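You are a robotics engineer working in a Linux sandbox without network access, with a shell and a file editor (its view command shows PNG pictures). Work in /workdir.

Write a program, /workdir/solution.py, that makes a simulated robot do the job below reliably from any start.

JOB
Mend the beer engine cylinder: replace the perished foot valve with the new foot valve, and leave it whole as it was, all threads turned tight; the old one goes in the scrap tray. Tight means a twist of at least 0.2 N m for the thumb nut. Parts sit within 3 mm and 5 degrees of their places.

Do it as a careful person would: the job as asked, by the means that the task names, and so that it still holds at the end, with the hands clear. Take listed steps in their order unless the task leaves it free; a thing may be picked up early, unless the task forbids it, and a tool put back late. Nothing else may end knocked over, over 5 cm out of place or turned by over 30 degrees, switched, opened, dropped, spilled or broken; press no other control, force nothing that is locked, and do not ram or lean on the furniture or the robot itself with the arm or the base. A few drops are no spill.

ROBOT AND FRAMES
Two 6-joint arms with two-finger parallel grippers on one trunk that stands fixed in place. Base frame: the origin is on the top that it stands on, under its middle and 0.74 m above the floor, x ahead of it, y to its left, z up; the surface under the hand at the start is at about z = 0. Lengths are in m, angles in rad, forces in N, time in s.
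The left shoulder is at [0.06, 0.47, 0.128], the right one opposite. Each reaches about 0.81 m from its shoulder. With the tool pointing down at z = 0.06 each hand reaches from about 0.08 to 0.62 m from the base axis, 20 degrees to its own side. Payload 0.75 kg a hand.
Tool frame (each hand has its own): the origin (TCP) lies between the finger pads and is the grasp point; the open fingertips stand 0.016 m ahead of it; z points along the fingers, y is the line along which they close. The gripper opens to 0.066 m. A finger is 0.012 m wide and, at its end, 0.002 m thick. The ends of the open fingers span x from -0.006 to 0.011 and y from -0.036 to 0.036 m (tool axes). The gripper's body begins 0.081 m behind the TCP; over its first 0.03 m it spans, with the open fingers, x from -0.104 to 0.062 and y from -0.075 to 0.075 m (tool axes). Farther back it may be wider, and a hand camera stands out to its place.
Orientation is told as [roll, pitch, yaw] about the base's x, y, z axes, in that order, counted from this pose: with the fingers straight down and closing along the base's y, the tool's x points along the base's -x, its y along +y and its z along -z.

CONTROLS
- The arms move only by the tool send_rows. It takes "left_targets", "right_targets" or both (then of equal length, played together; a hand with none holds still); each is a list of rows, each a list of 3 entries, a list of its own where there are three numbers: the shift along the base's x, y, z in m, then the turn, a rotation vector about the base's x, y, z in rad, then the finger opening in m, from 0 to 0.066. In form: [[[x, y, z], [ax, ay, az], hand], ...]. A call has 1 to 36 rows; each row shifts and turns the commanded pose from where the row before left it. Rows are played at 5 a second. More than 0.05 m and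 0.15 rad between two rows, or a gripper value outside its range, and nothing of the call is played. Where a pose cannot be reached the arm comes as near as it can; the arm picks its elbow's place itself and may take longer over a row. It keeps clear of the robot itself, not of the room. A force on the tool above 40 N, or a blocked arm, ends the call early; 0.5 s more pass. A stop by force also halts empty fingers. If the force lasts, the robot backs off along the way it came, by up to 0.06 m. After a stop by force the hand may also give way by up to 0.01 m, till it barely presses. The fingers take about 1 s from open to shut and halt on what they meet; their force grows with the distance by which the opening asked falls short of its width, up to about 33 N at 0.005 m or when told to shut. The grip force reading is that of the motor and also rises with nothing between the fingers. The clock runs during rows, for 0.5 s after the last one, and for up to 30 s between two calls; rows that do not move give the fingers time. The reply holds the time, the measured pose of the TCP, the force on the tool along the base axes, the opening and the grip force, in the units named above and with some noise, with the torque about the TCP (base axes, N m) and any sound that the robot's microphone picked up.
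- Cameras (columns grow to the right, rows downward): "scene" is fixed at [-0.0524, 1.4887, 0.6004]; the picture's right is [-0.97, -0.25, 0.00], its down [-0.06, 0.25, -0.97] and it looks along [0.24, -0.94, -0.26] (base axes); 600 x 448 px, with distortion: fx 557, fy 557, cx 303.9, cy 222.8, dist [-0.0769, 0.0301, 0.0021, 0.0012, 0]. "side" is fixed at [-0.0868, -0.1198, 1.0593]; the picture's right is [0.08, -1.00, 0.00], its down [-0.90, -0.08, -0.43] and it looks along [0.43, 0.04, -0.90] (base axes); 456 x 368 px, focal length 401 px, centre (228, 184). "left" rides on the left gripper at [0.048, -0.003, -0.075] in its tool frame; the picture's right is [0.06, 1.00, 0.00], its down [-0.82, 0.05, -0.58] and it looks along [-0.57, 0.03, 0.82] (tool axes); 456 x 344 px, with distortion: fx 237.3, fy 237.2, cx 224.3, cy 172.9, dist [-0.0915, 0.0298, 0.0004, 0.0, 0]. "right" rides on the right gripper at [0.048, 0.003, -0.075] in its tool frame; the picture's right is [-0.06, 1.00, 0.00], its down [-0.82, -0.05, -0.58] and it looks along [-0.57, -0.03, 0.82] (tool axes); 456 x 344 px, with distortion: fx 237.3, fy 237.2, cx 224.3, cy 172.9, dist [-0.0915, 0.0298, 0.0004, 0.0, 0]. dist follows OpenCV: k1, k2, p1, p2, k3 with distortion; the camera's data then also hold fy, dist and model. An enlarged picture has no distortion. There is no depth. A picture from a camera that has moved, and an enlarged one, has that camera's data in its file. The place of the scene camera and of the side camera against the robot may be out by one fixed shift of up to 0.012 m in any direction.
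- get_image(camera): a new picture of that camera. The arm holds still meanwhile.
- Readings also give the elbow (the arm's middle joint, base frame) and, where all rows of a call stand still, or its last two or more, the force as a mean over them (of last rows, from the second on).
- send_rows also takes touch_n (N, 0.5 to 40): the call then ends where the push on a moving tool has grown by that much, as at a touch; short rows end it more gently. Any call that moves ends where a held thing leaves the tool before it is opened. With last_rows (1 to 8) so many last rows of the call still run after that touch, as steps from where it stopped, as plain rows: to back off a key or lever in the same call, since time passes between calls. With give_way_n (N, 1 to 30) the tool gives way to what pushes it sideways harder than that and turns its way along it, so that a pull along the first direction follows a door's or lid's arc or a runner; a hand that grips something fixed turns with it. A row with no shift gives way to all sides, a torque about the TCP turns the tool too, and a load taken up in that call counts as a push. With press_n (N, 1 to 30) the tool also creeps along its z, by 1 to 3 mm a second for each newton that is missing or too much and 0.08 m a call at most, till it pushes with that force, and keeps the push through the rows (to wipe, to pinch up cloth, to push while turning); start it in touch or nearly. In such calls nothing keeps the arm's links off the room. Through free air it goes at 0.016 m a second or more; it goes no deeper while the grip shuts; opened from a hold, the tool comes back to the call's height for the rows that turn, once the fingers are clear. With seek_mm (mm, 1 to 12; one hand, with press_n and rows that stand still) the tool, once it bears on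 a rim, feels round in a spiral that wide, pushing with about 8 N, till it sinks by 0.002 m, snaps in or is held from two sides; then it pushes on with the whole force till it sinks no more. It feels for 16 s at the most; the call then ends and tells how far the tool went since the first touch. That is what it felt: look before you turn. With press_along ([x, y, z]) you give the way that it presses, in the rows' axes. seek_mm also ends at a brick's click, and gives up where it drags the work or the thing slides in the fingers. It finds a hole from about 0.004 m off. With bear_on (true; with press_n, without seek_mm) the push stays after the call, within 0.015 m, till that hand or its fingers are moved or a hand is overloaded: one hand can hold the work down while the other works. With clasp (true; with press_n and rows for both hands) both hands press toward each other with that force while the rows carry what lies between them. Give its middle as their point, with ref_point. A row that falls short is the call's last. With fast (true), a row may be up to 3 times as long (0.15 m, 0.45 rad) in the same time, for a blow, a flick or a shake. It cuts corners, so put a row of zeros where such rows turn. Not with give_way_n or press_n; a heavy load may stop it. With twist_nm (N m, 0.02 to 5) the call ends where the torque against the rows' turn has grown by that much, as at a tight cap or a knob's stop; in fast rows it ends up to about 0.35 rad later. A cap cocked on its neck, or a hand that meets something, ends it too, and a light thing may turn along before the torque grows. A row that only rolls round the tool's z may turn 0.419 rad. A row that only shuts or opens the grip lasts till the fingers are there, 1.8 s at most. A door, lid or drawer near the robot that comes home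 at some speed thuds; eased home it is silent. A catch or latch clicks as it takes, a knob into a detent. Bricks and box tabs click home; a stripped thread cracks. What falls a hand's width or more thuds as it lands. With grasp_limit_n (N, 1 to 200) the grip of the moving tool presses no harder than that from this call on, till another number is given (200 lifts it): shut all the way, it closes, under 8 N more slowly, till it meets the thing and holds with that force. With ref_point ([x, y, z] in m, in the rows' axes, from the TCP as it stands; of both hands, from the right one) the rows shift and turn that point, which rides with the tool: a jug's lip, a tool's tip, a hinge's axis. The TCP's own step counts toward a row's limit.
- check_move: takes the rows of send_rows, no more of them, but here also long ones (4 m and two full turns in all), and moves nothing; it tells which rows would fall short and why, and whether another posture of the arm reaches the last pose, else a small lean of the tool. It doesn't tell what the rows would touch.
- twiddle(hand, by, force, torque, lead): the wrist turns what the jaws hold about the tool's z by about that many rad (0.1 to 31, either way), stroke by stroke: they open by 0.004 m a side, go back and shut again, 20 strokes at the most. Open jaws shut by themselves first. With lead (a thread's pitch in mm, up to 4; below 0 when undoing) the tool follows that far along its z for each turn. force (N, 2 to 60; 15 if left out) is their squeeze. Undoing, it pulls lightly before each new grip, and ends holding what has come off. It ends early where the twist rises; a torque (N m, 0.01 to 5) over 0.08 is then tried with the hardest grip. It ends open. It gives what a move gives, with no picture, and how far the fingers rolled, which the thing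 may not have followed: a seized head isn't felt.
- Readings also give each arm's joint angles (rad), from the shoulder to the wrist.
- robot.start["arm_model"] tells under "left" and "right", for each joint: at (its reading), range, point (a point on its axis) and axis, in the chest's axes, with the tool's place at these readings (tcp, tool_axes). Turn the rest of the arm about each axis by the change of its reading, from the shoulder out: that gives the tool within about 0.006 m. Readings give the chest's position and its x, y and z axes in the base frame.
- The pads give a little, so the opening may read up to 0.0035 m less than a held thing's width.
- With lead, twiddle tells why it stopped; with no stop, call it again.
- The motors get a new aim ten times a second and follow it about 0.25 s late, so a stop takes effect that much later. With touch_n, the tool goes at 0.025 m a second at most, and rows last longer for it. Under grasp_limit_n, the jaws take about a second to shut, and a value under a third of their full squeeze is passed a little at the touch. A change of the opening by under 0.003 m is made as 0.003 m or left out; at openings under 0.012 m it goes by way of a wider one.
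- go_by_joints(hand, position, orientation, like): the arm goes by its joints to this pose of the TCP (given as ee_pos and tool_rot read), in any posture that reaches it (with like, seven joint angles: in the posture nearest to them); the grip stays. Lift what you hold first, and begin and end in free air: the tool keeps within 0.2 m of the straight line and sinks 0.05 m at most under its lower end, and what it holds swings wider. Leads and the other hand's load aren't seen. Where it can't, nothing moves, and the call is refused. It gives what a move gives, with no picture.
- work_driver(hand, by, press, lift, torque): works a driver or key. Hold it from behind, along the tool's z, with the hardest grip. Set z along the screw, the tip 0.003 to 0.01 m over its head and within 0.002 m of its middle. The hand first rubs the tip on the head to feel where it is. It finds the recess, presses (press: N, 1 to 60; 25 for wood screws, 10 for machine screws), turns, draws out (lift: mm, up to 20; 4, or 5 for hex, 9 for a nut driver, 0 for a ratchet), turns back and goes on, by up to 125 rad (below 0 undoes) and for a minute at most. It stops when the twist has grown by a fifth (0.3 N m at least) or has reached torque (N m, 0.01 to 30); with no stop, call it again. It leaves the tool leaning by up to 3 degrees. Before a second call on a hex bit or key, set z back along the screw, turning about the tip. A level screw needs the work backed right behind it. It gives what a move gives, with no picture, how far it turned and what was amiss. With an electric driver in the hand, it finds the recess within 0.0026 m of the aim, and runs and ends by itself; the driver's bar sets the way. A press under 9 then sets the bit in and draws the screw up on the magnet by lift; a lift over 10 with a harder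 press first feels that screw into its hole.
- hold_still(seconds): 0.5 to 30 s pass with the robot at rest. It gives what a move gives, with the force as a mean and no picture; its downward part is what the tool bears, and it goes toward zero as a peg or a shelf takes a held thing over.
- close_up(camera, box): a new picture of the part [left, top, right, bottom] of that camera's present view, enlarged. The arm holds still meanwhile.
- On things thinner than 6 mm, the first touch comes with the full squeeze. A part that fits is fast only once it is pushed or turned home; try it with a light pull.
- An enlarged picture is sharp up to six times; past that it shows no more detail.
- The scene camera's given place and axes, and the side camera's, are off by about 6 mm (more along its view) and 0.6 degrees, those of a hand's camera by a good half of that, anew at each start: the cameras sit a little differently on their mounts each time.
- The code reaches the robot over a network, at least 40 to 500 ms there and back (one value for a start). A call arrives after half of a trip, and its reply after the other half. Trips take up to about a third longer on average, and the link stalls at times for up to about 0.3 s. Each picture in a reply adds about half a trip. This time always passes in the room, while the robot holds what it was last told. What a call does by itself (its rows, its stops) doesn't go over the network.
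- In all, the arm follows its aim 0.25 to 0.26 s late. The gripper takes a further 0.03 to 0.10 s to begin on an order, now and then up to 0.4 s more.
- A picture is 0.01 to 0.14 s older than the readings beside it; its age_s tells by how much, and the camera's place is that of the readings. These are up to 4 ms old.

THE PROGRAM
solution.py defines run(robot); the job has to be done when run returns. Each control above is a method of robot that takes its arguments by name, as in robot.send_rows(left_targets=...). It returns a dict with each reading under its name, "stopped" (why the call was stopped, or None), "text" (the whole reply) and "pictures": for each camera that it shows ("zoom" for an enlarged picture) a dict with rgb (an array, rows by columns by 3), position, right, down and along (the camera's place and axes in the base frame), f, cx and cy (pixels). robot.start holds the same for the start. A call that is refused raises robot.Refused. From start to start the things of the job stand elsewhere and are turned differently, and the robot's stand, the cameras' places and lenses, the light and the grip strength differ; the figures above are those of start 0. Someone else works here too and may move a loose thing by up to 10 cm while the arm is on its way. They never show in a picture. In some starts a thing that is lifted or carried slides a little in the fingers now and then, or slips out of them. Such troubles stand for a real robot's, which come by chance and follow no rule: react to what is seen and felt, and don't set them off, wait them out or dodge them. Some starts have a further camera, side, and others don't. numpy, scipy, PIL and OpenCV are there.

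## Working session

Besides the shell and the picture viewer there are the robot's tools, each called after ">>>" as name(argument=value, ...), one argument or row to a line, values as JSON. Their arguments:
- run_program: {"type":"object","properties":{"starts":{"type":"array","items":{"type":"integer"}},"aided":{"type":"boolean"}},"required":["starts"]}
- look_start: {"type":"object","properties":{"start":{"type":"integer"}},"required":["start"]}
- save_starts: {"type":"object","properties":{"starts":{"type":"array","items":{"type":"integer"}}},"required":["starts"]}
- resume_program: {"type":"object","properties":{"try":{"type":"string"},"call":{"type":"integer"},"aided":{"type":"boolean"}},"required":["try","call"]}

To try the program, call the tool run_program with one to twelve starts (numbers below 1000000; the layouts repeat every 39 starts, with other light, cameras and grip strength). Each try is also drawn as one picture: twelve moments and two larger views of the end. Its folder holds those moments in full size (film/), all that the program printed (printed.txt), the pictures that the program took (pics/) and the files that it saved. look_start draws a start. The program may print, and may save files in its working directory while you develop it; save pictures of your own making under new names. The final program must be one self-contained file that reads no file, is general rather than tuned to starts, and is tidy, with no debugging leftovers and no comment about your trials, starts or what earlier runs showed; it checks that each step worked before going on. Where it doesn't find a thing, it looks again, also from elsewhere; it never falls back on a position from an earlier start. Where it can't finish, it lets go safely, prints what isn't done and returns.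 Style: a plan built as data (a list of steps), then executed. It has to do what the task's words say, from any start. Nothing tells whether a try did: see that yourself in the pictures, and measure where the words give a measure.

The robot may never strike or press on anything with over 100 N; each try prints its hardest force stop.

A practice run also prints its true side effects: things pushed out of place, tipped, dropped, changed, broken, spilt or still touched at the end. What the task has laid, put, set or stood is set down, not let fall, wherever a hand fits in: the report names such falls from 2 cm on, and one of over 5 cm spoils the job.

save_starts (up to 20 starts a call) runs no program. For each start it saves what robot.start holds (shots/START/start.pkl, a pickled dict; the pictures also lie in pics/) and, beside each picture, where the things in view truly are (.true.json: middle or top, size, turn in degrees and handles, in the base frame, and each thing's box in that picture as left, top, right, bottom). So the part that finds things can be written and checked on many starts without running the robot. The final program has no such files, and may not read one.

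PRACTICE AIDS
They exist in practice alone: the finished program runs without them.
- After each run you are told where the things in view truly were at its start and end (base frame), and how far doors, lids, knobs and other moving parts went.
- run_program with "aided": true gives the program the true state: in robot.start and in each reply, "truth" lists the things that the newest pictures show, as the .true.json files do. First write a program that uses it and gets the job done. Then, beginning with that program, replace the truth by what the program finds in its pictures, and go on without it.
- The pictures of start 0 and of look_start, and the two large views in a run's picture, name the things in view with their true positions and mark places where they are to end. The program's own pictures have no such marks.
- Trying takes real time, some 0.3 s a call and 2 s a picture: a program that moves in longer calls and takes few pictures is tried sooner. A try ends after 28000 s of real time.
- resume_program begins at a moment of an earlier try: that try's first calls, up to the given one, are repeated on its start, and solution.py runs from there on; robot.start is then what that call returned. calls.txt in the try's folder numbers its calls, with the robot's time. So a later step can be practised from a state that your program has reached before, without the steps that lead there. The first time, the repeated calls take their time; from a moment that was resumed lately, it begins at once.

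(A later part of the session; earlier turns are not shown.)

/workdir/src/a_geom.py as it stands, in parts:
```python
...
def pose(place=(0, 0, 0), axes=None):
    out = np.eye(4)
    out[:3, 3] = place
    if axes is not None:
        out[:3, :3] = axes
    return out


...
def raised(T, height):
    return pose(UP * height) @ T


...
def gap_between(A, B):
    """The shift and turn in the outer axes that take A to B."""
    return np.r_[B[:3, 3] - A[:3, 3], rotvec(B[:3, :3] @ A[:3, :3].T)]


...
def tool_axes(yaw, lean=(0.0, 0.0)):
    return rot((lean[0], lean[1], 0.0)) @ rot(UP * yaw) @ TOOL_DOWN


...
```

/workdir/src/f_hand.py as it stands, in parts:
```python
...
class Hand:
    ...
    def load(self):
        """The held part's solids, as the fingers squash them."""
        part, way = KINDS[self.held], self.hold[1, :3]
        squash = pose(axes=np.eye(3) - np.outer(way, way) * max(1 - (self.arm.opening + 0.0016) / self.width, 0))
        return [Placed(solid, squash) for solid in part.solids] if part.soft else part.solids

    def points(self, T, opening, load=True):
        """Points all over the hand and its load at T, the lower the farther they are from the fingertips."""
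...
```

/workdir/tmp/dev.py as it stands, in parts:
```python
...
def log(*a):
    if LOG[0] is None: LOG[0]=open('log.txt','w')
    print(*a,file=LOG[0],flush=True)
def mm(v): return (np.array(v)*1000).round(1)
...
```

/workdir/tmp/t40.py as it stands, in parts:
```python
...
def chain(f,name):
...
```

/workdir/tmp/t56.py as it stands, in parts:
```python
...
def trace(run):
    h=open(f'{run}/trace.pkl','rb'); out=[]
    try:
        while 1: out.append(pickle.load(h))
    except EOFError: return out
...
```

```bash
cd /workdir && cat src/h_work.py src/i_plan.py
```

```text
# ---------------------------------------------------------------- the work

SWING = 2.8
FREE_NUT = 0.171
TIGHT = 0.3
OFF_NUT = NUT.width + 0.01
PECKS = [(0, 0)] + [0.00055 * np.sqrt(k) * np.array([np.cos(2.4 * k), np.sin(2.4 * k)]) for k in range(16)]


class Grip(NamedTuple):
    """A way to take a part: its pose on the bench and in the tool, its width there, and the opening to come with."""

    place: np.ndarray
    hold: np.ndarray
    width: float
    opening: float


class Fitter:
    """The steps of the job; each may be begun again after a trouble."""

    def __init__(self, robot):
        self.arm, self.bench = Arm(robot), Bench()
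        self.hand = Hand(self.arm, self.bench)
        self.look = Lookout(self.hand)

    def survey(self):
        """Find the cylinder, calibrate the arm on it, and find the other things."""
        arm, bench, look = self.arm, self.bench, self.look
        if not arm.cal.sights:
            look.find_cylinder()
        bench.note("base", np.eye(4))
        for name in ["old valve", "cage"] + OUTSIDE:
            bench.note(name, SEATS[name])
        sights = 0
        for turn, lean in SIDES:
            bench.note("arm's foot", pose(arm.waist))
            bench.note("mast", inv(arm.cal.base))
            if sights < 4 and look.stand_off(UP * 0.05, turn, lean, 0.34):
                sights += look.sight()
        if sights < 3:
            raise Trouble("the cylinder was not made out from enough sides")
        look.sweep(["leaflet", "tray", "new valve"])
        look.find("tray")
        if not any(look.sight_fingers() for _ in look.views(self.clear_place("cage"), 0.25)):
            raise Trouble("the fingers were not made out")

    def clear_place(self, name, elbow_room=0.0):
        """A place to stand a part, which has just been seen to be free."""
        seen, overviews = [], self.look.overviews()
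        for _ in range(16):
            place = self.bench.free_place(name, self.arm.waist, elbow_room)
            if place is not None:
                if any(np.linalg.norm(place - other) < 0.05 for other in seen):
                    return place
                seen.append(place)
            if any(overviews if place is None else self.look.views(place)):
                self.look.glance()
        raise Trouble(f"there is no free place for the {name}")

    def best_grip(self, name, grips, least=CELL):
        """Of grips with one opening, each with its penalty, the one that is easiest to get at, or None."""
        bench = self.bench
        beside = [other for other in bench.things if other == name or bench.on_cylinder(name) and bench.on_cylinder(other)]
        options = [(grip.place @ inv(grip.hold), penalty, grip) for grip, penalty in grips]
        return self.hand.choose(options, grips[0][0].opening, beside, least) if grips else None

    def proper_grip(self, name):
        """The grip on an upright part with which it can be seated, if possible facing as it did; or None."""
        part, T = KINDS[name], self.bench.things[name]
        if tilt_of(T) > UPRIGHT * (0.4 if part.tall else 1):
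            return None
        seated = self.bench.on_cylinder(name)
        poses = [standing(*T[:3, 3], angle * DEG + (0 if seated else yaw_of(T)))
                 for angle in (part.seat_spins if seated else part.spins)]
        return self.best_grip(name, [(Grip(T, part.hold, part.width, wide_for(part.width)), 0.6 * (k > 0))
                                     for k, T in enumerate(poses)])

    def slanted_grips(self, name, width, frames, opening, most_tilt):
        """Grips across a part in any pose from which it can be set down at most_tilt or less, with their penalties."""
        hand, part, T = self.hand, KINDS[name], self.bench.things[name]
        level, grips = 0.002 - part.depth(T) if part.depth(T) < -0.002 else 0.0, []
        for frame, slant, flip in product(frames, np.arange(0, 360, 6) * DEG, (0, np.pi)):
            tool = T @ frame @ pitched(slant) @ pose(axes=tool_axes(flip)) @ pose(-PADS - (0.003, 0, 0))
            if tilt_of(tool) < np.pi - MOST_LEAN or (lift := hand.off_bench(tool, opening, level)) > 0.004:
                continue
            for lift in (lift, 0.005):
                hold = inv(raised(tool, lift)) @ T
                rest = part.rest_for(hold)
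                lean = np.pi - min(tilt_of(tool), tilt_of(rest @ inv(hold)))
                if (lean < MOST_LEAN + DEG and tilt_of(rest) < most_tilt
                        and hand.off_bench(rest @ inv(hold), opening) < 0.006
                        and not any(part.overhangs(place, hold, opening) for place in (T, rest))):
                    askew = abs(tool[2, 1]) + abs(hold[1, 2]) * np.hypot(*hold[1, :2])
                    penalty = 2 * lean + 3 * tilt_of(rest) + 20 * apply(rest, part.middle)[2] + 3 * askew + 300 * lift
                    grips.append((Grip(T, hold, width, opening), penalty))
        return grips

    def any_grip(self, name):
        """A grip on a part as it lies, or None.

        Those that bring it more upright come first; where there is little room, the fingers open no wider than they must.
        """
        part, T = KINDS[name], self.bench.things[name]
        for gain, wide, (width, frames) in product((20 * DEG, -np.pi), (True, False), part.spans(T)):
            opening, least = (wide_for(width), CELL) if wide else (min(width + 0.008, OPEN), CELL / 4)
            grips = self.slanted_grips(name, width, frames, opening, max(tilt_of(T) - gain, (part.sway + 1) * DEG))
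            if grip := self.best_grip(name, grips, least):
                return grip
        return None

    def take(self, name, grip_for):
        """Grip a part and lift it clear; grip_for gives the way to do so from where it is."""
        arm, bench, hand, look = self.arm, self.bench, self.hand, self.look
        for _ in range(4):
            grip = grip_for(name)
            if grip is None:
                raise Trouble(f"the hand has no room at the {name}")
            T, hold, width, opening = grip
            bench.note(name, T)
            above = hand.hover(T @ inv(hold), wide_for(width), 0.02)
            hand.travel(above, wide_for(width))
            if bench.on_cylinder(name):
                look.sight()
            if look.confirm(name):
                break
        else:
            raise Trouble(f"the {name} does not stay where it is seen")
        if not close(arm.tool, above, 0.015, 0.1):
            hand.travel(above, wide_for(width))
        arm.asked = opening
        goal = bench.things[name] @ inv(hold)
        goal = raised(goal, hand.off_bench(goal, opening))
        try:
            arm.descend(goal)
            dev_show(self, "grip at", goal)  #D
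            hand.shut(name, width)
        except Trouble:
            if not bench.on_cylinder(name):
                hand.foiled.append(goal)
            raise
        arm.go(raised(arm.tool, 0.015), 0.03, touching=True)
        hand.rise()
        if KINDS[name].tall:
            look.regard_load()

    def set_down(self, places, opening):
        """Set the held part down in the best of some poses, each with its penalty."""
        hand, name, options = self.hand, self.hand.held, []
        for T, penalty in places:
            short = hand.off_bench(T @ inv(hand.hold), opening)
            if short < 0.012:
                options.append((raised(T, short) @ inv(hand.hold), penalty + 100 * short, raised(T, short)))
        T = hand.choose(options, opening)
        if T is None:
            raise Trouble(f"the hand has no room to set the {name} down")
        hand.travel(hand.hover(T @ inv(hand.hold), opening, 0.02))
        hold = hand.hold
        if self.look.regard_load() and tilt_of(inv(hold) @ hand.hold) > 8 * DEG:
            raise Trouble(f"the {name} has swung in the fingers")
        self.lower(T)
        hand.let_go(opening)
        hand.rise()

    def lower(self, T):
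        """Bring the held part straight down till it just bears on what is under it at T."""
        arm, goal = self.arm, self.hand.tool_for(T)
        if arm.tool[2, 3] > goal[2, 3] + 0.012:
            arm.plumb(raised(goal, 0.007), 0.06)
        arm.go(goal, 0.015, touching=True)
        for _ in range(5):
            height = arm.tool[2, 3]
            dev_show(self, "lowered", goal)  #D
            arm.rows([np.r_[0, 0, -0.0012, 0, 0, 0]])
            if height - arm.tool[2, 3] < 0.0005:
                break
        dev_show(self, "bears", goal)  #D

    def put_by(self, place):
        """Set the held part down on the bench, as upright as the grip allows, and look how it has come to rest."""
        name = self.hand.held
        rest, outward = KINDS[name].rest_for(self.hand.hold), unit(place - self.arm.waist)
        poses = [standing(*place, angle * DEG) @ rest for angle in ALL_ROUND]
        self.set_down([(T, T[:3, 2] @ outward) for T in poses], wide_for(self.hand.width))
        self.look.confirm(name)

    def fingertip_on(self, name, way):
        """The tool's pose with the shut fingertips on a part's top, behind its middle for a shift this way; or None."""
        bench, options = self.bench, []
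        points = apply(bench.things[name], KINDS[name].skin)
        rim = points[(points @ (UP - 0.15 * unit(way))).argmax()]
        for side, lean, yaw in product(ALL_ROUND[::2], (5, 18, 30, 45), ALL_ROUND[::2]):
            tool = spin(side * DEG) @ pitched(lean * DEG) @ pose(axes=tool_axes(yaw * DEG))
            tips = apply(tool, hand_points(0.0))
            for inset in (0.003, 0.007):
                T = pose(rim + inset * unit(way) - tips[tips[:, 2].argmin()]) @ tool
                if bench.room(self.hand.points(pose(way) @ T, 0.0), (name,)):
                    options.append((T, lean / 15 + 600 * inset, T))
        return self.hand.choose(options, 0.0, (name,), CELL / 4)

    def slide_out(self, name):
        """Draw a part out of a tight corner, under the shut fingertips."""
        for way in self.bench.ways_out(name, 0.05):
            if (T := self.fingertip_on(name, way)) is not None:
                break
        else:
            raise Trouble(f"no fingertip gets at the {name}")
        self.hand.travel(self.hand.hover(T, 0.0, 0.02), 0.0)
        self.hand.foiled.append(T)
        self.arm.descend(raised(T, 0.003))
        dev_show(self, f"slide {mm(way)}", T)  #D
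        self.arm.rows([np.zeros(6)] * 4 + [np.r_[way / 20, 0, 0, 0]] * 20, press_n=2, press_along=[0, 0, -1])
        dev_show(self, "slid", T)  #D
        self.bench.note(name, pose(way / 2) @ self.bench.things[name])
        self.look.find(name)

    def take_anyhow(self, name):
        """Pick a part up as it lies, minding the rack, which a leaning hand could meet."""
        part, bench = KINDS[name], self.bench
        place = apply(bench.things[name], part.middle) * (1, 1, 0)
        if "rack" not in bench.things and any(self.look.views(place)):
            self.look.glance(["rack"], place, 0.22)
        for _ in range(3):
            if self.any_grip(name):
                break
            self.slide_out(name)
        self.take(name, self.any_grip)

    def stand_up(self, name):
        """Have a part stand where the hand has room for the proper grip; one that lies is turned up in stages."""
        for _ in range(8):
            if self.proper_grip(name):
                return
            place = self.clear_place(name, 0.05)
            self.take_anyhow(name)
            self.put_by(place)
        raise Trouble(f"the {name} does not stand")

    def fetch(self, name):
        """Take a part in the proper grip."""
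        self.stand_up(name)
        self.take(name, self.proper_grip)

    def park(self, name):
        """Have a part stand on the bench, out of the way of the work."""
        self.stand_up(name)
        if np.hypot(*self.bench.things[name][:2, 3]) < 0.08 + 0.05 * KINDS[name].tall:
            place = self.clear_place(name)
            self.fetch(name)
            self.put_by(place)

    def in_tray(self, name):
        """Look whether a part lies in the scrap tray."""
        bench, look = self.bench, self.look
        loose = self.hand.held != name and not bench.on_cylinder(name)
        expected = loose and bench.in_tray(name)
        for _ in look.views(bench.things["tray"][:3, 3]):
            look.confirm("tray")
            if not expected:
                break
            if not look.tray_is_empty():
                return True
        if loose:
            look.confirm(name)
        return loose and bench.in_tray(name)

    def scrap(self, name):
        """Have a part lie in the scrap tray."""
        hand, part = self.hand, KINDS[name]
        if self.in_tray(name):
            return
        if self.proper_grip(name):
            self.fetch(name)
        else:
            self.take_anyhow(name)
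        self.in_tray(name)
        tray = self.bench.things["tray"]
        tools = [(spin(self.arm.heading(tray[:3, 3])) @ pitched(-lean * DEG) @ pose(axes=tool_axes(yaw * DEG)), lean / 8)
                 for lean in (0, 12, 24) for yaw in ALL_ROUND[::2]]
        self.set_down([(pose(apply(tray, (x, 0, 0.004))) @ part.resting(tool @ hand.hold), penalty + 40 * abs(x))
                       for x in (0, 0.02, -0.02) for tool, penalty in tools], hand.width + 0.012)
        if not self.in_tray(name):
            raise Trouble(f"the {name} is not in the tray")

    def check_load(self):
        if not self.look.regard_load():
            raise Trouble(f"the {self.hand.held} was not made out in the fingers")

    def enter(self, T, gate, host):
        """Feed the held part, upright as at T, into a close fit.

        Where it stays on the rim, try beside; returns T, shifted by as much as the fit then turned out to be.
        """
        arm, hand = self.arm, self.hand
        top = self.bench.things[host]
        centre = T[:2, 3] + 0.5 * apply(top, UP * (gate - top[2, 3]))[:2]
        for attempt, aside in enumerate(PECKS):
            above = pose((*(centre + aside), gate + 0.003), T[:3, :3])
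            arm.plumb(hand.tool_for(raised(above, 0.001)), 0.02 if attempt else 0.06)
            if attempt % 6 == 2 or (not attempt and gate == max(KINDS[hand.held].gates)):
                self.look.regard_load()
                self.look.sight()
            goal, foot = hand.tool_for(above), hand.hold[:3, 3]
            arm.settle(goal, 0.0004, foot, 0.02)
            dev_show(self, f"gate {gate} try {attempt}", goal, foot)  #D
            for _ in range(4):
                height = apply(arm.tool, foot)[2]
                arm.go(raised(goal, height - above[2, 3] - 0.0035), 0.01, touching=True)
                dev_show(self, "  in?", goal, foot)  #D
                if apply(arm.tool, foot)[2] < gate - 0.0025:
                    return standing(*(apply(arm.tool, foot)[:2] - centre)) @ T if attempt > 1 else T
                if height < gate + 0.0015 and apply(arm.tool, foot)[2] > height - 0.001:
                    break
        raise Trouble(f"the {hand.held} does not go in")

    def seat(self, name):
        """Put a part in its place on the cylinder, but first the one under it, if that has been knocked off."""
        bench, hand, part = self.bench, self.hand, KINDS[name]
        if name in UNDER and not bench.sits(UNDER[name]):
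            self.park(name)
            self.seat(UNDER[name])
        self.fetch(name)
        seats = [(SEATS[name] @ spin(angle * DEG), 2.0 * bool(angle)) for angle in part.seat_spins]
        T = hand.choose([(hand.tool_for(T), penalty, T) for T, penalty in seats], wide_for(part.width),
                        [n for n in bench.things if bench.on_cylinder(n)])
        if T is None:
            raise Trouble(f"the hand has no room at the {name}'s seat")
        hand.travel(hand.hover(hand.tool_for(T), wide_for(part.width)))
        self.check_load()
        for gate, host in part.gates.items():
            T = self.enter(T, gate, host)
        self.lower(T)
        hand.let_go(wide_for(part.width))
        hand.rise()
        self.look.sight()
        self.look.confirm(name)
        if not bench.sits(name):
            raise Trouble(f"the {name} does not sit in its place")

    def wind(self, end):
        """Turn the open fingers to one end of the wrist's swing."""
        self.arm.roll(self.arm.q[5] - end)

    def nut_grip(self, T):
        """The tool's pose, at its present yaw, with a nut at T on its axis."""
        return pose(T[:3, 3] + UP * NUT.tip, tool_axes(tool_angles(self.arm.tool)[0])) @ pose((-NUT.aside, 0, -TIP_Z))

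    def over_rod(self, name, opening=None):
        """Bring the hand over a nut's rod, ready for pure turns of the wrist."""
        place = SEATS[name][:3, 3] + UP * 0.03
        tool = pose(place, tool_axes(self.arm.heading(place)))
        self.hand.travel(self.hand.hover(tool, wide_for(NUT.width), 0.025), opening)
        self.arm.take_aim()

    def comes_up(self):
        """Pull lightly on what is in the fingers; returns whether it follows."""
        arm = self.arm
        height, force = arm.tool[2, 3], arm.reply["left_ft_force"][2]
        for _ in range(5):
            arm.rows([np.r_[UP * 0.004, 0, 0, 0]])
            log("   pull", mm(arm.tool[2, 3] - height), arm.reply["left_ft_force"][2] - force)  #D
            if arm.reply["left_ft_force"][2] < force - 10:
                break
            if arm.tool[2, 3] > height + 0.003:
                return True
        return False

    def unscrew(self, name):
        """Spin a nut off its rod and stand it on the bench."""
        arm, bench, hand, look = self.arm, self.bench, self.hand, self.look
        if not bench.on_cylinder(name):
            return self.park(name)
        place = self.clear_place(name)
        self.over_rod(name, OFF_NUT)
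        look.sight()
        look.landmark = BASE.solids
        look.confirm(name)
        for _ in range(14):
            self.wind(-SWING)
            T = bench.things[name]
            arm.descend(self.nut_grip(T), 0.001)
            hand.shut(name, NUT.width)
            arm.roll(-2 * SWING, 0.0015)
            dev_show(self, "stroke", self.nut_grip(T))  #D
            if T[2, 3] > FREE_NUT - 0.0015 and self.comes_up():
                return self.put_by(place)
            hand.let_go(OFF_NUT)
            bench.note(name, raised(T, min(PITCH * SWING / np.pi, FREE_NUT - T[2, 3])))
        raise Trouble(f"the {name} does not come off")

    def start_nut(self, name):
        """Put a nut on its rod and turn it till the thread takes."""
        arm, hand = self.arm, self.hand
        if not self.on_rod(self.bench.things[name]):
            self.fetch(name)
            self.over_rod(name)
            self.wind(SWING)
            self.check_load()
            T = standing(*SEATS[name][:2, 3], FREE_NUT, yaw_of(arm.tool @ hand.hold))
            self.lower(self.enter(T, ROD_TOP, "base"))
            arm.roll(2 * SWING, -PITCH, twist_nm=TIGHT)
            hand.let_go(OFF_NUT)

    def on_rod(self, T):
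        return np.hypot(T[0, 3], abs(T[1, 3]) - ROD_Y) < 0.004 and 0.15 < T[2, 3] < ROD_TOP - 0.002

    def stroke(self, name, angle, rate=0.41):
        """Turn a nut down its rod, or up it by a negative angle; returns whether it came tight."""
        arm, T = self.arm, self.bench.things[name]
        self.wind(angle / 2)
        arm.descend(self.nut_grip(T), 0.001)
        self.hand.shut(name, NUT.width)
        tight = arm.roll(angle, -PITCH * angle / (2 * np.pi), rate, twist_nm=TIGHT if angle > 0 else 4 * TIGHT)
        dev_show(self, f"stroke {angle:.1f}", self.nut_grip(T))  #D
        tight = tight and by_seat(name, arm.tool @ self.hand.hold, 0.0065)
        self.hand.let_go(OFF_NUT)
        self.bench.note(name, raised(T, -PITCH * (angle / 2 - arm.q[5]) / (2 * np.pi)))
        return tight

    def height_of(self, name):
        """Look how far a nut stands above its seat; endless if it is not on its rod."""
        self.over_rod(name, OFF_NUT)
        self.look.confirm(name)
        log("   height", name, mm((self.bench.things[name] - SEATS[name])[2, 3]), dev_truth("nut", "cover"))  #D
        return (self.bench.things[name] - SEATS[name])[2, 3] if self.on_rod(self.bench.things[name]) else np.inf

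    def run_down(self, name):
        """Have a nut on its rod, all but touching the cover, which one tight nut alone would tip."""
        for _ in range(7):
            self.start_nut(name)
            height = self.height_of(name)
            if -0.0008 < height < 0.001:
                return
            if height < np.inf:
                angle = 2 * np.pi * (height - (0.0009 if height > 0.0025 else 0.0004)) / PITCH
                count = int(np.ceil(abs(angle) / (2 * SWING)))
                if any(self.stroke(name, angle / count) for _ in range(count)) and self.height_of(name) > 0.002:
                    self.stroke(name, -2 * SWING)
                    raise Trouble(f"the {name} binds on its rod")
        raise Trouble(f"the {name} does not run down")

    def tighten(self, *nuts):
        """Turn the nuts by turns, a little at a time to keep the cover level, till each stops a new stroke early."""
        in_a_row = 0
        for name in nuts * 12:
            if abs(self.height_of(name)) > 0.002:
                in_a_row = 0
                for nut in sorted(nuts, key=self.height_of):
                    self.run_down(nut)
            else:
                in_a_row = in_a_row + 1 if self.stroke(name, 3.0, 0.1) and self.arm.q[5] > 0 else 0
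            if in_a_row > len(nuts):
                return
        raise Trouble("the nuts do not come tight")

    def inspect(self):
        """Look whether the cylinder is whole as it was."""
        self.look.landmark = CYLINDER.solids
        if not any(self.look.sight() and self.look.fit("cover", [SEATS["cover"]]) for _ in self.look.views(UP * 0.08, 0.34)):
            raise Trouble("the cylinder does not look whole")
        if not self.bench.sits("cover", 1.6 * DEG):
            raise Trouble("the cover is not level")

    def withdraw(self):
        """Leave the hand open and high above the bench, near the arm's foot."""
        heading = self.arm.heading(np.zeros(3)) + 30 * DEG
        self.hand.travel(standing(*self.arm.waist[:2], 0.3, heading) @ pose((0.22, 0, 0), TOOL_DOWN), OPEN)

    def free_hand(self):
        """After a trouble: give up a part that has left the fingers or is fast on its rod, and set any other down."""
        arm, hand, name = self.arm, self.hand, self.hand.held
        if name:
            arm.grip(0)
            if hand.empty:
                log("   DROPPED", name, mm((arm.tool @ hand.hold)[:3, 3]))  #D
                hand.let_go(0.0)
                self.bench.forget(name)
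            elif self.on_rod(arm.tool @ hand.hold):
                hand.let_go(wide_for(NUT.width))
        elif not arm.asked:
            arm.grip(min(arm.opening + 0.012, OPEN))
        hand.rise()
        if hand.held:
            self.put_by(self.clear_place(name, 0.05))

    def recover(self):
        """Get ready to begin a step again: find what has been lost, and look whether it knocked a part off the base."""
        bench, look = self.bench, self.look
        self.free_hand()
        for name in look.missing(bench.last):
            look.find(name)
        for name in () if bench.on_cylinder("cover") else filter(bench.on_cylinder, ("barrel", "cage", "new valve")):
            if any(look.views(apply(SEATS[name], KINDS[name].middle), 0.25)):
                look.sight()
                if look.confirm(name):
                    break

    def give_up(self):
        """Set down what is in the hand, search no more, and take the hand clear."""
        self.bench.last = dict(self.bench.things)
        self.free_hand()
        self.withdraw()


# ---------------------------------------------------------------- the plan

PLAN = [
    (Fitter.survey, (), "find the things"),
    (Fitter.stand_up, ("new valve",), "stand the new valve upright"),
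    (Fitter.unscrew, ("left nut",), "take off the left nut"),
    (Fitter.unscrew, ("right nut",), "take off the right nut"),
    (Fitter.park, ("cover",), "take off the cover"),
    (Fitter.park, ("piston",), "take out the piston"),
    (Fitter.park, ("barrel",), "take off the barrel"),
    (Fitter.park, ("cage",), "take out the valve cage"),
    (Fitter.scrap, ("old valve",), "put the perished valve in the scrap tray"),
    (Fitter.seat, ("new valve",), "fit the new valve"),
    (Fitter.seat, ("cage",), "put back the valve cage"),
    (Fitter.seat, ("barrel",), "put back the barrel"),
    (Fitter.seat, ("piston",), "put back the piston"),
    (Fitter.seat, ("cover",), "put back the cover"),
    (Fitter.run_down, ("left nut",), "run the left nut down"),
    (Fitter.run_down, ("right nut",), "run the right nut down"),
    (Fitter.tighten, ("right nut", "left nut"), "tighten the nuts"),
    (Fitter.inspect, (), "make sure that the cylinder is whole"),
    (Fitter.scrap, ("old valve",), "make sure that the perished valve is in the scrap tray"),
    (Fitter.withdraw, (), "take the hand clear"),
]
ATTEMPTS = 8


def carry_out(fitter, step, arguments, purpose):
    """Do one step, beginning it again after a trouble; returns whether it got done."""
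    for attempt in range(ATTEMPTS):
        try:
            if attempt:
                fitter.recover()
            step(fitter, *arguments)
            return True
        except Trouble as trouble:
            print(f"Trouble while trying to {purpose}: {trouble}")
            dev_trouble(fitter, trouble)  #D
    return False


def run(robot):
    fitter, first = dev_begin(robot)  #D
    fitter = Fitter(robot)  #F
    for number, (step, arguments, purpose) in enumerate(PLAN):
        if number < first: continue  #D
        if dev_step(fitter, number, purpose): return  #D
        if not carry_out(fitter, step, arguments, purpose):
            carry_out(fitter, Fitter.give_up, (), "let go safely")
            print("Not done: " + "; ".join(purpose for _, _, purpose in PLAN[number:]))
            return
    print("The cylinder is whole again with its new valve, and the old one is in the scrap tray.")
```

```bash
cd /workdir && python3 -c "
import pickle
t=pickle.load(open('runs/071_start447/trace.pkl','rb'))
print(type(t),len(t))
print(t[0] if isinstance(t,list) else list(t)[:5])
" | cut -c1-1500
```

```text
<class 'tuple'> 5
[1, 'send_rows', {'left_targets': [[[-0.016691394820195275, -0.011800877460440392, -0.00024285801467977192], [-0.021362630322386247, -0.015075915737701312, -0.11739466345769864], 0.066], [[-0.014179257227488029, -0.010465063015504705, -0.00014147570991795977], [-0.016845674860389362, -0.01534502292815264, -0.10654360233474378], 0.066], [[-0.014179257227488029, -0.010465063015504705, -0.00014147570991795977], [-0.015423882580488107, -0.01718759319338108, -0.10647757584612581], 0.066], [[-0.014179257227488029, -0.010465063015504705, -0.00014147570991795977], [-0.014003197452449375, -0.0190284956456506, -0.1063607395453744], 0.066], [[-0.014179257227488029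, -0.010465063015504705, -0.00014147570991801528], [-0.012584296998657764, -0.020866852259524914, -0.1061931491492199], 0.066], [[-0.014179257227488029, -0.01046506301550465, -0.00014147570991795977], [-0.011167857868996461, -0.0227017862070107, -0.10597488457793681], 0.066], [[-0.014179257227488029, -0.010465063015504705, -0.00014147570991795977], [-0.009754555518195554, -0.024532422275691374, -0.10570604991723369], 0.066], [[-0.014179257227488029, -0.010465063015504705, -0.00014147570991795977], [-0.008345063883755268, -0.02635788728609334, -0.10538677336861818], 0.066], [[-0.014179257227488029, -0.010465063015504705, -0.00014147570991795977], [-0.006940055064595959, -0.02817731050808733, -0.10501720718826726], 0.066]]}, {'stopped': None, 'time': 2.4, 'left_ee_pos': [0.1842, 0.2877, 0.3349], 'left_tool_rot': [-0.009, -0.182, 
```

```bash
cd /workdir && python3 -c "
import pickle,numpy as np
f=open('runs/071_start447/trace.pkl','rb')
T=[]
while True:
    try: T.append(pickle.load(f))
    except EOFError: break
print(len(T)); print(T[0][3].keys(), type(T[0][4]))
for t in T:
    if 208<=t[0]<=222 or 249<=t[0]<=260:
        r=t[3]
        rows=t[2].get('left_targets')
        s=np.sum([x[0] for x in rows],0)*1000 if rows else None
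        print(t[0],t[1],None if s is None else np.round(s,1),r.get('stopped'),r.get('left_ee_pos'),r.get('left_tool_rot'),r.get('left_joint angles'),r.get('left_ft_force'))
        txt=r.get('text','')
        print('     ',[l for l in txt.split('\n') if not l.startswith(('left_','right_','time','chest'))])
" | cut -c1-600; grep -n "fell\|short" runs/071_start447/printed.txt | head; cat runs/071_start447/printed.txt | head -20 | cut -c1-200
```

```text
406
dict_keys(['stopped', 'time', 'left_ee_pos', 'left_tool_rot', 'left_ft_force', 'left_wrist_torque', 'left_opening', 'left_grasp_force', 'left_joint angles', 'left_elbow', "left joints allow a turn about the tool's z of"]) <class 'list'>
208 send_rows [0. 0. 0.] None [0.2183, 0.1784, 0.1798] [0.012, -0.122, -1.474] [1.051, -0.152, 0.0, 1.908, 0.04, 1.269, -0.435] [-1.3, 1.0, -0.1]
      ['']
209 send_rows [-0.8  1.2 18.9] None [0.2179, 0.1788, 0.1914] [0.009, -0.115, -1.476] [1.049, -0.154, 0.0, 1.871, 0.04, 1.316, -0.435] [0.5, -0.7, -3.4]
      ['']
210 send_rows [-1.4 -0.9 40.1] None [0.219, 0.1783, 0.2306] [0.01, -0.112, -1.482] [1.051, -0.159, 0.0, 1.745, 0.037, 1.45, -0.435] [0.1, -1.4, -2.6]
      ['']
211 send_rows [-1.9 -0.2 40.5] None [0.2183, 0.1774, 0.2767] [0.016, -0.128, -1.478] [1.052, -0.159, 0.0, 1.593, 0.038, 1.587, -0.422] [-1.5, 2.3, -3.7]
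      ['']
212 send_rows [-0.2 -0.5 30.7] None [0.2186, 0.1765, 0.3082] [0.007, -0.11, -1.473] [1.052, -0.124, 0.0, 1.447, 0.038, 1.716, -0.414] [-0.7, 2.6, -3.2]
      ['']
214 send_rows [-265.9  -24.4 -140.6] None [-0.0459, 0.1518, 0.1736] [0.012, -0.051, -1.736] [1.904, -0.093, 0.0, 1.862, -0.021, 1.325, 0.173] [0.5, -0.1, 0.2]
      ['']
215 send_rows [-15.9 -54.3  -7.8] None [-0.0567, 0.1269, 0.1638] [0.003, -0.074, -1.867] [1.901, -0.016, 0.0, 1.808, -0.005, 1.276, 0.033] [0.0, 3.4, -2.1]
      ['']
217 send_rows [ -5.6 -26.  -39.4] None [-0.0566, 0.1257, 0.1642] [0.001, -0.077, -1.869] [1.901, -0.014, 0.0, 1.805, -0.005, 1.276, 0.031] [0.2, 2.0, -1.8]
      ['']
218 send_rows [ -6.1 -26.  -45.3] None [-0.0567, 0.1253, 0.1639] [0.001, -0.077, -1.869] [1.901, -0.012, 0.0, 1.805, -0.005, 1.274, 0.031] [0.5, 1.8, -1.3]
      ['']
219 send_rows [ 0.   0.  -1.2] None [-0.0567, 0.1252, 0.1639] [0.001, -0.077, -1.869] [1.901, -0.012, 0.0, 1.805, -0.005, 1.274, 0.031] [0.1, 1.7, -0.5]
      ['']
220 send_rows [0. 0. 0.] None [-0.0574, 0.1251, 0.1638] [0.0, -0.08, -1.871] [1.901, -0.012, 0.0, 1.805, -0.003, 1.271, 0.03] [1.3, 1.6, 0.2]
      ['']
221 send_rows [-0.3 -0.7 37.4] None [-0.0568, 0.1237, 0.1951] [0.002, -0.082, -1.871] [1.899, -0.028, 0.0, 1.717, -0.003, 1.372, 0.026] [0.5, -0.2, -2.3]
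      ['']
222 send_rows [-3.1  1.8 32.4] None [-0.0581, 0.1228, 0.2284] [0.0, -0.084, -1.871] [1.901, -0.031, 0.0, 1.609, -0.003, 1.482, 0.028] [0.6, 0.5, -3.0]
      ['']
249 send_rows [ 1.6  0.1 29.6] None [0.2156, 0.1797, 0.2914] [0.007, -0.009, -1.473] [1.082, -0.087, 0.0, 1.461, -0.003, 1.758, -0.393] [-1.8, 3.2, -7.0]
      ['']
251 send_rows [-231.1   34.6 -125.7] None [-0.0126, 0.2158, 0.172] [0.01, -0.054, -1.738] [1.862, -0.328, 0.0, 2.098, -0.017, 1.319, 0.127] [0.3, -1.6, -3.8]
      ['']
252 send_rows [ -26.9 -103.9  -25.9] None [-0.0351, 0.134, 0.1459] [0.007, -0.005, -1.944] [1.85, 0.0, 0.0, 1.85, -0.007, 1.286, -0.093] [0.6, 3.0, -4.5]
      ['']
254 send_rows [ -3.2 -17.6 -39. ] None [-0.0355, 0.1331, 0.1444] [0.007, -0.007, -1.946] [1.85, 0.003, 0.0, 1.85, -0.007, 1.283, -0.094] [0.9, 3.0, -4.3]
      ['']
255 send_rows [ -3.8 -18.4 -42.4] None [-0.0355, 0.1331, 0.1443] [0.007, -0.007, -1.946] [1.85, 0.003, 0.0, 1.85, -0.007, 1.281, -0.094] [0.6, 3.6, -5.5]
      ['']
256 send_rows [ 0.   0.  -1.2] None [-0.0355, 0.1331, 0.1443] [0.007, -0.007, -1.946] [1.85, 0.003, 0.0, 1.85, -0.007, 1.281, -0.094] [0.6, 2.5, -4.4]
      ['']
257 send_rows [0. 0. 0.] None [-0.0355, 0.1313, 0.1459] [0.002, -0.014, -1.949] [1.847, 0.003, 0.0, 1.845, -0.002, 1.279, -0.103] [-0.8, 2.4, -1.0]
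      ['']
258 send_rows [-0.6 -1.8 47.8] None [-0.0363, 0.1276, 0.1888] [0.005, -0.021, -1.95] [1.847, -0.017, 0.0, 1.724, -0.003, 1.415, -0.103] [0.7, -1.0, -1.1]
      ['']
260 send_rows [23.5 75.5  9.7] None [-0.0154, 0.2006, 0.2058] [0.009, -0.183, -1.852] [1.85, -0.379, 0.0, 2.039, -0.009, 1.3, -0.002] [0.0, -1.7, 1.5]
      ['']
Trouble while trying to take out the valve cage: the arm was stopped (stopped in row 9 (left hand): the held thing left the tool; the commanded pose is now the measured one)
Trouble while trying to put back the barrel: the arm was stopped (stopped in row 15 (left hand): the arm was blocked (upper arm on something outside); the commanded pose is now the measured one)
Trouble while trying to put back the barrel: the arm was stopped (stopped in row 17 (left hand): the arm was blocked (upper arm on something outside); the commanded pose is now the measured one)
Trouble while trying to put back the barrel: the arm was stopped (stopped in row 17 (left hand): the arm was blocked (upper arm on something outside); the commanded pose is now the measured one)
Trouble while trying to put back the barrel: the arm was stopped (stopped in row 19 (left hand): the arm was blocked (upper arm on something outside); the commanded pose is now the measured one)
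Trouble while trying to put back the barrel: no fingertip gets at the barrel
Trouble while trying to put back the barrel: no fingertip gets at the barrel
Trouble while trying to put back the barrel: no fingertip gets at the barrel
Trouble while trying to put back the barrel: no fingertip gets at the barrel
Not done: put back the barrel; put back the piston; put back the cover; run the left nut down; run the right nut down; tighten the nuts; make sure that the cylinder is whole; make sure that the perish
```

```bash
cd /workdir && grep -n -i "mast" src/*.py | cut -c1-220; cat tmp/mk.sh tmp/final.sh; ls tmp | tr '\n' ' '
```

```text
src/c_parts.py:191:    "mast": Kind([Round(0.055, 0, 0.07), Round(0.025, 0.07, 0.6)]),
src/e_bench.py:93:        ahead = apply(inv(self.things["mast"]), self.floor)[..., 0]
src/e_bench.py:145:        ahead, left, _ = np.moveaxis(apply(inv(self.things["mast"]), self.floor), -1, 0)
src/f_hand.py:82:        """Straight up into free air, and away from the mast, which is too tall to get over."""
src/f_hand.py:84:        top = self.hover(arm.tool, arm.opening, but=("mast",))
src/f_hand.py:88:            away = unit((top - self.bench.things["mast"])[:3, 3] * (1, 1, 0))
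src/f_hand.py:89:            arm.go(self.hover(pose(0.04 * away) @ top, arm.opening, but=("mast",)))
src/h_work.py:38:            bench.note("mast", inv(arm.cal.base))
# dev build: sh tmp/mk.sh 'python lines appended'
( cat src/*.py | grep -v '#F$'; cat tmp/dev.py; echo "$1"; [ -n "$2" ] && cat $2 ) > solution.py; python3 -m py_compile solution.py
cat src/*.py | grep -v '#D$' | sed 's/  #F$//' > solution.py; python3 -m py_compile solution.py
_lib.py af.sh cmp.py dev.py dev0.py dims.py drop.py e1.py e10.py e11.py e12.py e13.py e14.py e15.py e16.py e17.py e18.py e19.py e2.py e20.py e21.py e22.py e23.py e3.py e30.py e31.py e32.py e33.py e34.py e35.py e36.py e37.py e38.py e39.py e4.py e40.py e41.py e42.py e43.py e44.py e45.py e46.py e47.py e48.py e49.py e5.py e50.py e51.py e52.py e53.py e54.py e55.py e56.py e6.py e7.py e8.py e9.py ed.py ev.sh final.sh fits.pkl lg.sh lib.sh m.png m2.png mA.txt mB.txt mk.sh mock.py mock0.png mock1.png mock11.png mock21.png mock25.png mock30.png mont.py o1 o2 o_barrel0.png o_cage0.png o_cage1.png o_cover0.png o_cover1.png o_nut0.png o_nut1.png o_piston0.png o_piston1.png o_valve0.png o_valve1.png plot.py poses.pkl s1.py st.py summ.py t1.py t10.py t11.py t12.py t13.py t14.py t15.py t16.py t17.py t18.py t19.py t2.py t20.py t21.py t22.py t23.py t24.py t25.py t26.py t27.py t28.py t29.py t3.py t30.py t31.py t32.py t33.py t34.py t35.py t36.py t37.py t38.py t4.py t40.py t41.py t42.py t43.py t44.py t45.py t46.py t47.py t48.py t5.py t50.py t51.py t52.py t53.py t54.py t55.py t56.py t57.py t58.py t6.py t7.py t70.py t8.py t9.py tc.sh topview.py toss.py tr.py vis.py x1.py x2.py x3.py x4.py x5.py xlib.py 
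```

```bash
cd /workdir && ls runs/071_start447/film; cat tmp/dev.py | head -120; cat tmp/x5.py; ls tmp/x*.py
```

```text
00_0s.png
01_48s.png
02_74s.png
03_111s.png
04_164s.png
05_208s.png
06_290s.png
07_359s.png
08_500s.png
09_684s.png
10_768s.png
11_876s.png
import pickle, os, time, traceback
np.set_printoptions(precision=4,suppress=True,linewidth=170)
LOG=[None]; DEV={'n':0,'pics':True}
def log(*a):
    if LOG[0] is None: LOG[0]=open('log.txt','w')
    print(*a,file=LOG[0],flush=True)
def mm(v): return (np.array(v)*1000).round(1)
def dg(v): return np.degrees(v).round(1)
def overlay(view,items,others=(),scale=1.0):
    im=cv2.resize(np.ascontiguousarray(view.rgb[:,:,::-1]),None,fx=scale,fy=scale,interpolation=cv2.INTER_CUBIC)
    for k,(solids,T) in enumerate(items):
        P,t=outline(view,solids,T,list(others),6.0)
        for u in view.project(apply(T,P)) if len(P) else []:
            cv2.circle(im,tuple(((u+0.5)*scale-0.5).round().astype(int)),1,[(0,255,0),(255,0,255),(255,255,0),(0,0,255)][k%4],-1)
    return im
def plainview(view): return {a:b for a,b in view.__dict__.items() if a not in('slopes','tint')}
def loadview(path):
    d,k=pickle.load(open(path,'rb')); v=object.__new__(View); v.__dict__.update(d); v.slopes={}; return v,k
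def dev_fit(tag,view,solids,T0,fit,others,tool=None,camera=None):
    DEV['n']+=1; n=f"{DEV['n']:03d}_{tag.replace(' ','_')}"
    if tool is not None: st=step_between(inv(T0)@tool,inv(fit.T)@tool); where=''
    elif camera is not None: st=gap_between(camera@T0,camera@fit.T); P=camera@fit.T; where=f'at {mm(P[:3,3])} tilt {dg(tilt_of(P))} yaw {dg(yaw_of(P))}'
    else: st=step_between(T0,fit.T); where=''
    log(f'  [{n}] share {fit.share:.2f}/{fit.least:.2f} n {fit.count} d {mm(st[:3])} {dg(st[3:])} {where}')
    if DEV['pics']:
        cv2.imwrite(n+'.jpg',overlay(view,[(solids,fit.T)],others))
        f=DEV.get('fitter')
        if f: pickle.dump((plainview(view),dict(T0=T0,T=fit.T,camera=camera,things=dict(f.bench.things),opening=f.arm.opening,mount=f.look.eye.mount,held=f.hand.held,hold=f.hand.hold,wood=f.look.wood,tool=f.arm.tool)),open(n+'.pkl','wb'))
def bench_picture(b):
    im=np.dstack([b.bare*120]*3).astype(np.uint8); r=b.relief(); im[r>0]=np.c_[0*r[r>0],80+r[r>0].clip(0,.25)*700,255+0*r[r>0]]
    return cv2.resize(im[::-1,::-1][20:-40,30:-50],None,fx=1.5,fy=1.5,interpolation=cv2.INTER_NEAREST)
def dev_glance(look,view,camera):
    DEV['n']+=1; n=f"{DEV['n']:03d}_glance"; log(f'  [{n}]')
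    if DEV['pics']:
        a=view.rgb[:,:,::-1]; m=bench_picture(look.bench); cv2.imwrite(n+'.jpg',np.hstack([a,cv2.resize(m,(m.shape[1]*a.shape[0]//m.shape[0],a.shape[0]))]))
        pickle.dump((plainview(view),dict(camera=camera,things=dict(look.bench.things),opening=look.arm.opening,mount=look.eye.mount,wood=look.wood,waist=look.arm.waist)),open(n+'.pkl','wb'))
def dev_show(f,tag,goal,point=(0,0,TIP_Z)):
    a=f.arm; r=a.reply
    log(f"   {tag} t={r['time']:.0f} off {mm(apply(a.tool,point)-apply(goal,point))} {dg(gap_between(goal,a.tool)[3:])} F {r['left_ft_force']} Tz {r['left_wrist_torque'][2]} o {mm(a.opening)} q5 {a.q[5]:.2f}")
def dev_truth(*keys): return [(t['name'],t['centre'][2],t['yaw'],t['tilt']) for t in DEV.get('truth',[]) if any(k in t['name'] for k in keys)]
def dev_trouble(f,t): log('TROUBLE',t,'t',f.arm.reply['time'],'call',DEV['calls'][0],'at',mm(f.arm.tool[:3,3]),[x.name+':'+str(x.lineno) for x in traceback.extract_tb(t.__traceback__)][1:]); DEV['nf']=DEV.get('nf',0)+('not found' in str(t))
class Counted:
    def __init__(s,r,n): s.r=r; s.start=r.start; s.Refused=r.Refused; DEV['calls']=[n]
    def __getattr__(s,k):
        def f(**a):
            DEV['calls'][0]+=1; r=getattr(s.r,k)(**a)
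            if 'truth' in r: DEV['truth']=r['truth']
            if DEV['pics'] and 'left_ee_pos' in r:
                with open('trace.pkl','ab') as h: pickle.dump((DEV['calls'][0],k,a,{x:y for x,y in r.items() if x.startswith('left') or x in('time','stopped')},[x.name for x in traceback.extract_stack()][-7:-2]),h)
                for line in r['text'].splitlines():
                    if 'sound' in line or 'heard' in line: log('   SOUND',line)
            return r
        return f
def save_state(f,name):
    a=f.arm; c=a.cal
    d=dict(start={k:v for k,v in DEV['start'].items() if k!='pictures'},lens=dict(DEV['start']['pictures']['left']),arm={k:getattr(a,k) for k in('asked','aim','play','lag','way')},cal=dict(x=c.x,cov=c.cov,guess=c.guess),
      sights=[(t,l,x.__dict__) for t,l,x in c.sights],fs=[(t,x.__dict__) for t,x in c.finger_sights],things=f.bench.things,bare=f.bench.bare,held=f.hand.held,hold=f.hand.hold,width=f.hand.width,
      wood=f.look.wood,whole=f.look.landmark is CYLINDER.solids,mounts=f.look.eye.mounts,calls=DEV['calls'][0],n=DEV['n'],extra={k:v for k,v in f.__dict__.items() if k not in('arm','bench','hand','look')})
    pickle.dump(d,open(name,'wb'))
def dev_begin(robot):
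    if not RESUME:
        DEV['start']=robot.start; f=DEV['fitter']=Fitter(Counted(robot,0)); return f,0
    d=pickle.load(open(f'/workdir/runs/{RESUME[0]}/S{RESUME[1]:02d}.state','rb')); r=Counted(robot,d['calls']); DEV['n']=d['n']
    r.start=DEV['start']={**d['start'],'pictures':{'left':d['lens']}}; f=DEV['fitter']=Fitter(r); a=f.arm
    a.__dict__.update(d['arm']); a.cal.__dict__.update(d['cal']); a.cal.sights=[(t,l,Fit(**x)) for t,l,x in d['sights']]; a.cal.finger_sights=[(t,Fit(**x)) for t,x in d['fs']]
    f.bench.things=d['things']; f.bench.bare=d['bare']; f.hand.held=d['held']; f.hand.hold=d['hold']; f.hand.width=d.get('width'); f.look.wood=d['wood']; f.look.eye.mounts=d['mounts']; f.__dict__.update(d['extra'])
    if not d['whole']: f.look.landmark=BASE.solids
    a.reply=robot.start
    if 'left_ee_pos' not in a.reply: a.call('hold_still',seconds=0.5)
    return f,RESUME[1]
def dev_step(f,number,purpose):
    log(f"STEP {number} {purpose} t={f.arm.reply['time']:.0f} call {DEV['calls'][0]} cpu {time.process_time():.0f}")
    if number and DEV['pics']: save_state(f,f'S{number:02d}.state')
    if number in HOOKS: return HOOKS[number](f)
    return number==LAST
RESUME=None; LAST=99; HOOKS={}
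def hook(f):
    rise=f.hand.rise; st={}
    def slipping():
        if f.hand.held=="piston" and not st:
            st[1]=1; f.arm.go(raised(f.arm.tool,0.016),0.05); f.arm.grip(0.013); f.arm.grip(0); log('INJECTED SLIDE')
        rise()
    f.hand.rise=slipping
HOOKS[12]=hook
tmp/x1.py
tmp/x2.py
tmp/x3.py
tmp/x4.py
tmp/x5.py
tmp/xlib.py
```

View /workdir/runs/071_start447/film/07_359s.png

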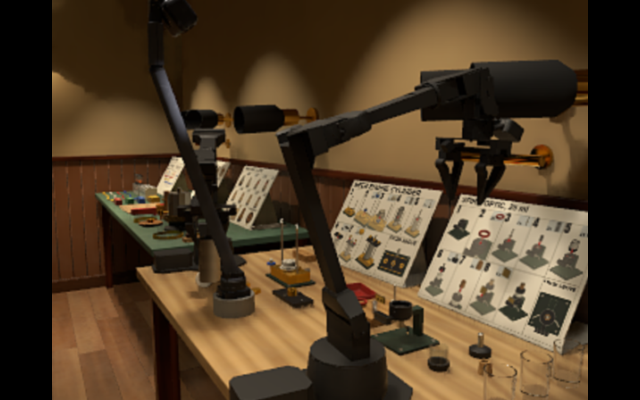

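```bash
cd /workdir && cat > tmp/x6.py <<'EOF'
def probe(f):
    a=f.arm; r=a.robot.r
    start=a.read
    log('start',mm(start[:3,3]),'shoulder',a.chain.points[1],'chest',DEV['start']['chest position'])
    def check(p,yaw):
        end=pose(p,tool_axes(yaw))
        via=pose((0.1,0.3,0.25),tool_axes(yaw))
        top=raised(end,0.25-p[2]) if p[2]<0.25 else end
        steps=[gap_between(x,y) for x,y in ((start,via),(via,top),(top,end))]
        try: rep=r.check_move(left_targets=[[s[:3].tolist(),s[3:].tolist(),0.066] for s in steps])
        except r.Refused as e: return 'REFUSED '+str(e)
        return rep['text'],rep
    t,rep=check((-0.06,0.10,0.12),-2.0)
    log(t,{k:v for k,v in rep.items() if k not in('pictures','text')})
    for yaw in (-2.0,-0.5,1.0):
      for z in (0.02,0.12,0.2):
        for p in ((-0.06,0.10),(-0.06,0.14),(-0.06,0.18),(0.0,0.12),(0,0.15),(0,0.18),(0.08,0.08),(0.1,0.1),(0.12,0.0),(0.15,0)):
            log(yaw,z,p,check((*p,z),yaw)[0].replace('\n',' | ')[:400])
    return True
HOOKS[5]=probe
EOF
sh tmp/mk.sh 'RESUME=("071_start447",5); LAST=6' tmp/x6.py
```

```text
(no output)
```

>>> resume_program(
  try="071_start447",
  call=192,
)

```text
start 447: the program ran to its end; ended at 293 s after 91 calls; force stops 0; side effects: none; picture: runs/072_start447/film.png
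truly, at the start (base frame, m): foot valve middle [0.212, 0.326, 0.017], turned -70.0 degrees; valve cage middle [0.221, 0.187, 0.047], turned -85.0 degrees; steel barrel middle [0.221, 0.187, 0.097], turned -85.0 degrees; piston middle [0.221, 0.187, 0.136], turned -85.0 degrees; top cover middle [0.221, 0.187, 0.165], turned -85.0 degrees; thumb nut middle [0.217, 0.237, 0.172], turned -85.0 degrees; thumb nut middle [0.225, 0.138, 0.172], turned -85.0 degrees; scrap tray top [0.313, -0.046, 0.004], turned -95.0 degrees; tasting glass middle [0.335, -0.611, 0.035], turned 95.0 degrees; tasting glass middle [0.247, -0.618, 0.035], turned 95.0 degrees; tasting glass middle [0.422, -0.604, 0.035], turned 95.0 degrees; red miniature middle [0.428, -0.689, 0.053], turned -85.0 degrees; leaflet middle [0.538, 0.194, 0.133], turned -82.0 degrees; valve spindle middle [0.328, -0.205, 0.043], turned 95.0 degrees; coil spring middle [0.271, -0.21, 0.037], turned 95.0 degrees; leaflet middle [0.581, -0.305, 0.133], turned -85.0 degrees
truly, at the end (base frame, m): foot valve middle [0.212, 0.326, 0.017], turned -70.0 degrees; valve cage middle [0.221, 0.187, 0.047], turned -85.0 degrees; steel barrel middle [0.221, 0.187, 0.098], turned -85.0 degrees; piston middle [0.221, 0.187, 0.136], turned -85.0 degrees; top cover middle [0.158, 0.012, 0.016], turned -85.0 degrees; thumb nut middle [0.081, 0.173, 0.007], turned -164.0 degrees; thumb nut middle [0.091, 0.108, 0.007], turned -49.0 degrees; scrap tray top [0.313, -0.046, 0.004], turned -95.0 degrees; scrap tray middle [0.313, -0.046, 0.013], turned -95.0 degrees; sealing ring middle [0.266, -0.152, 0.033], turned 95.0 degrees; measure badge middle [0.324, -0.149, 0.022], turned -85.0 degrees; coil spring middle [0.271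, -0.21, 0.037], turned 95.0 degrees; valve spindle middle [0.328, -0.205, 0.043], turned 95.0 degrees; tasting glass middle [0.335, -0.611, 0.035], turned 95.0 degrees; tasting glass middle [0.247, -0.618, 0.035], turned 95.0 degrees; tasting glass middle [0.422, -0.604, 0.035], turned 95.0 degrees
```

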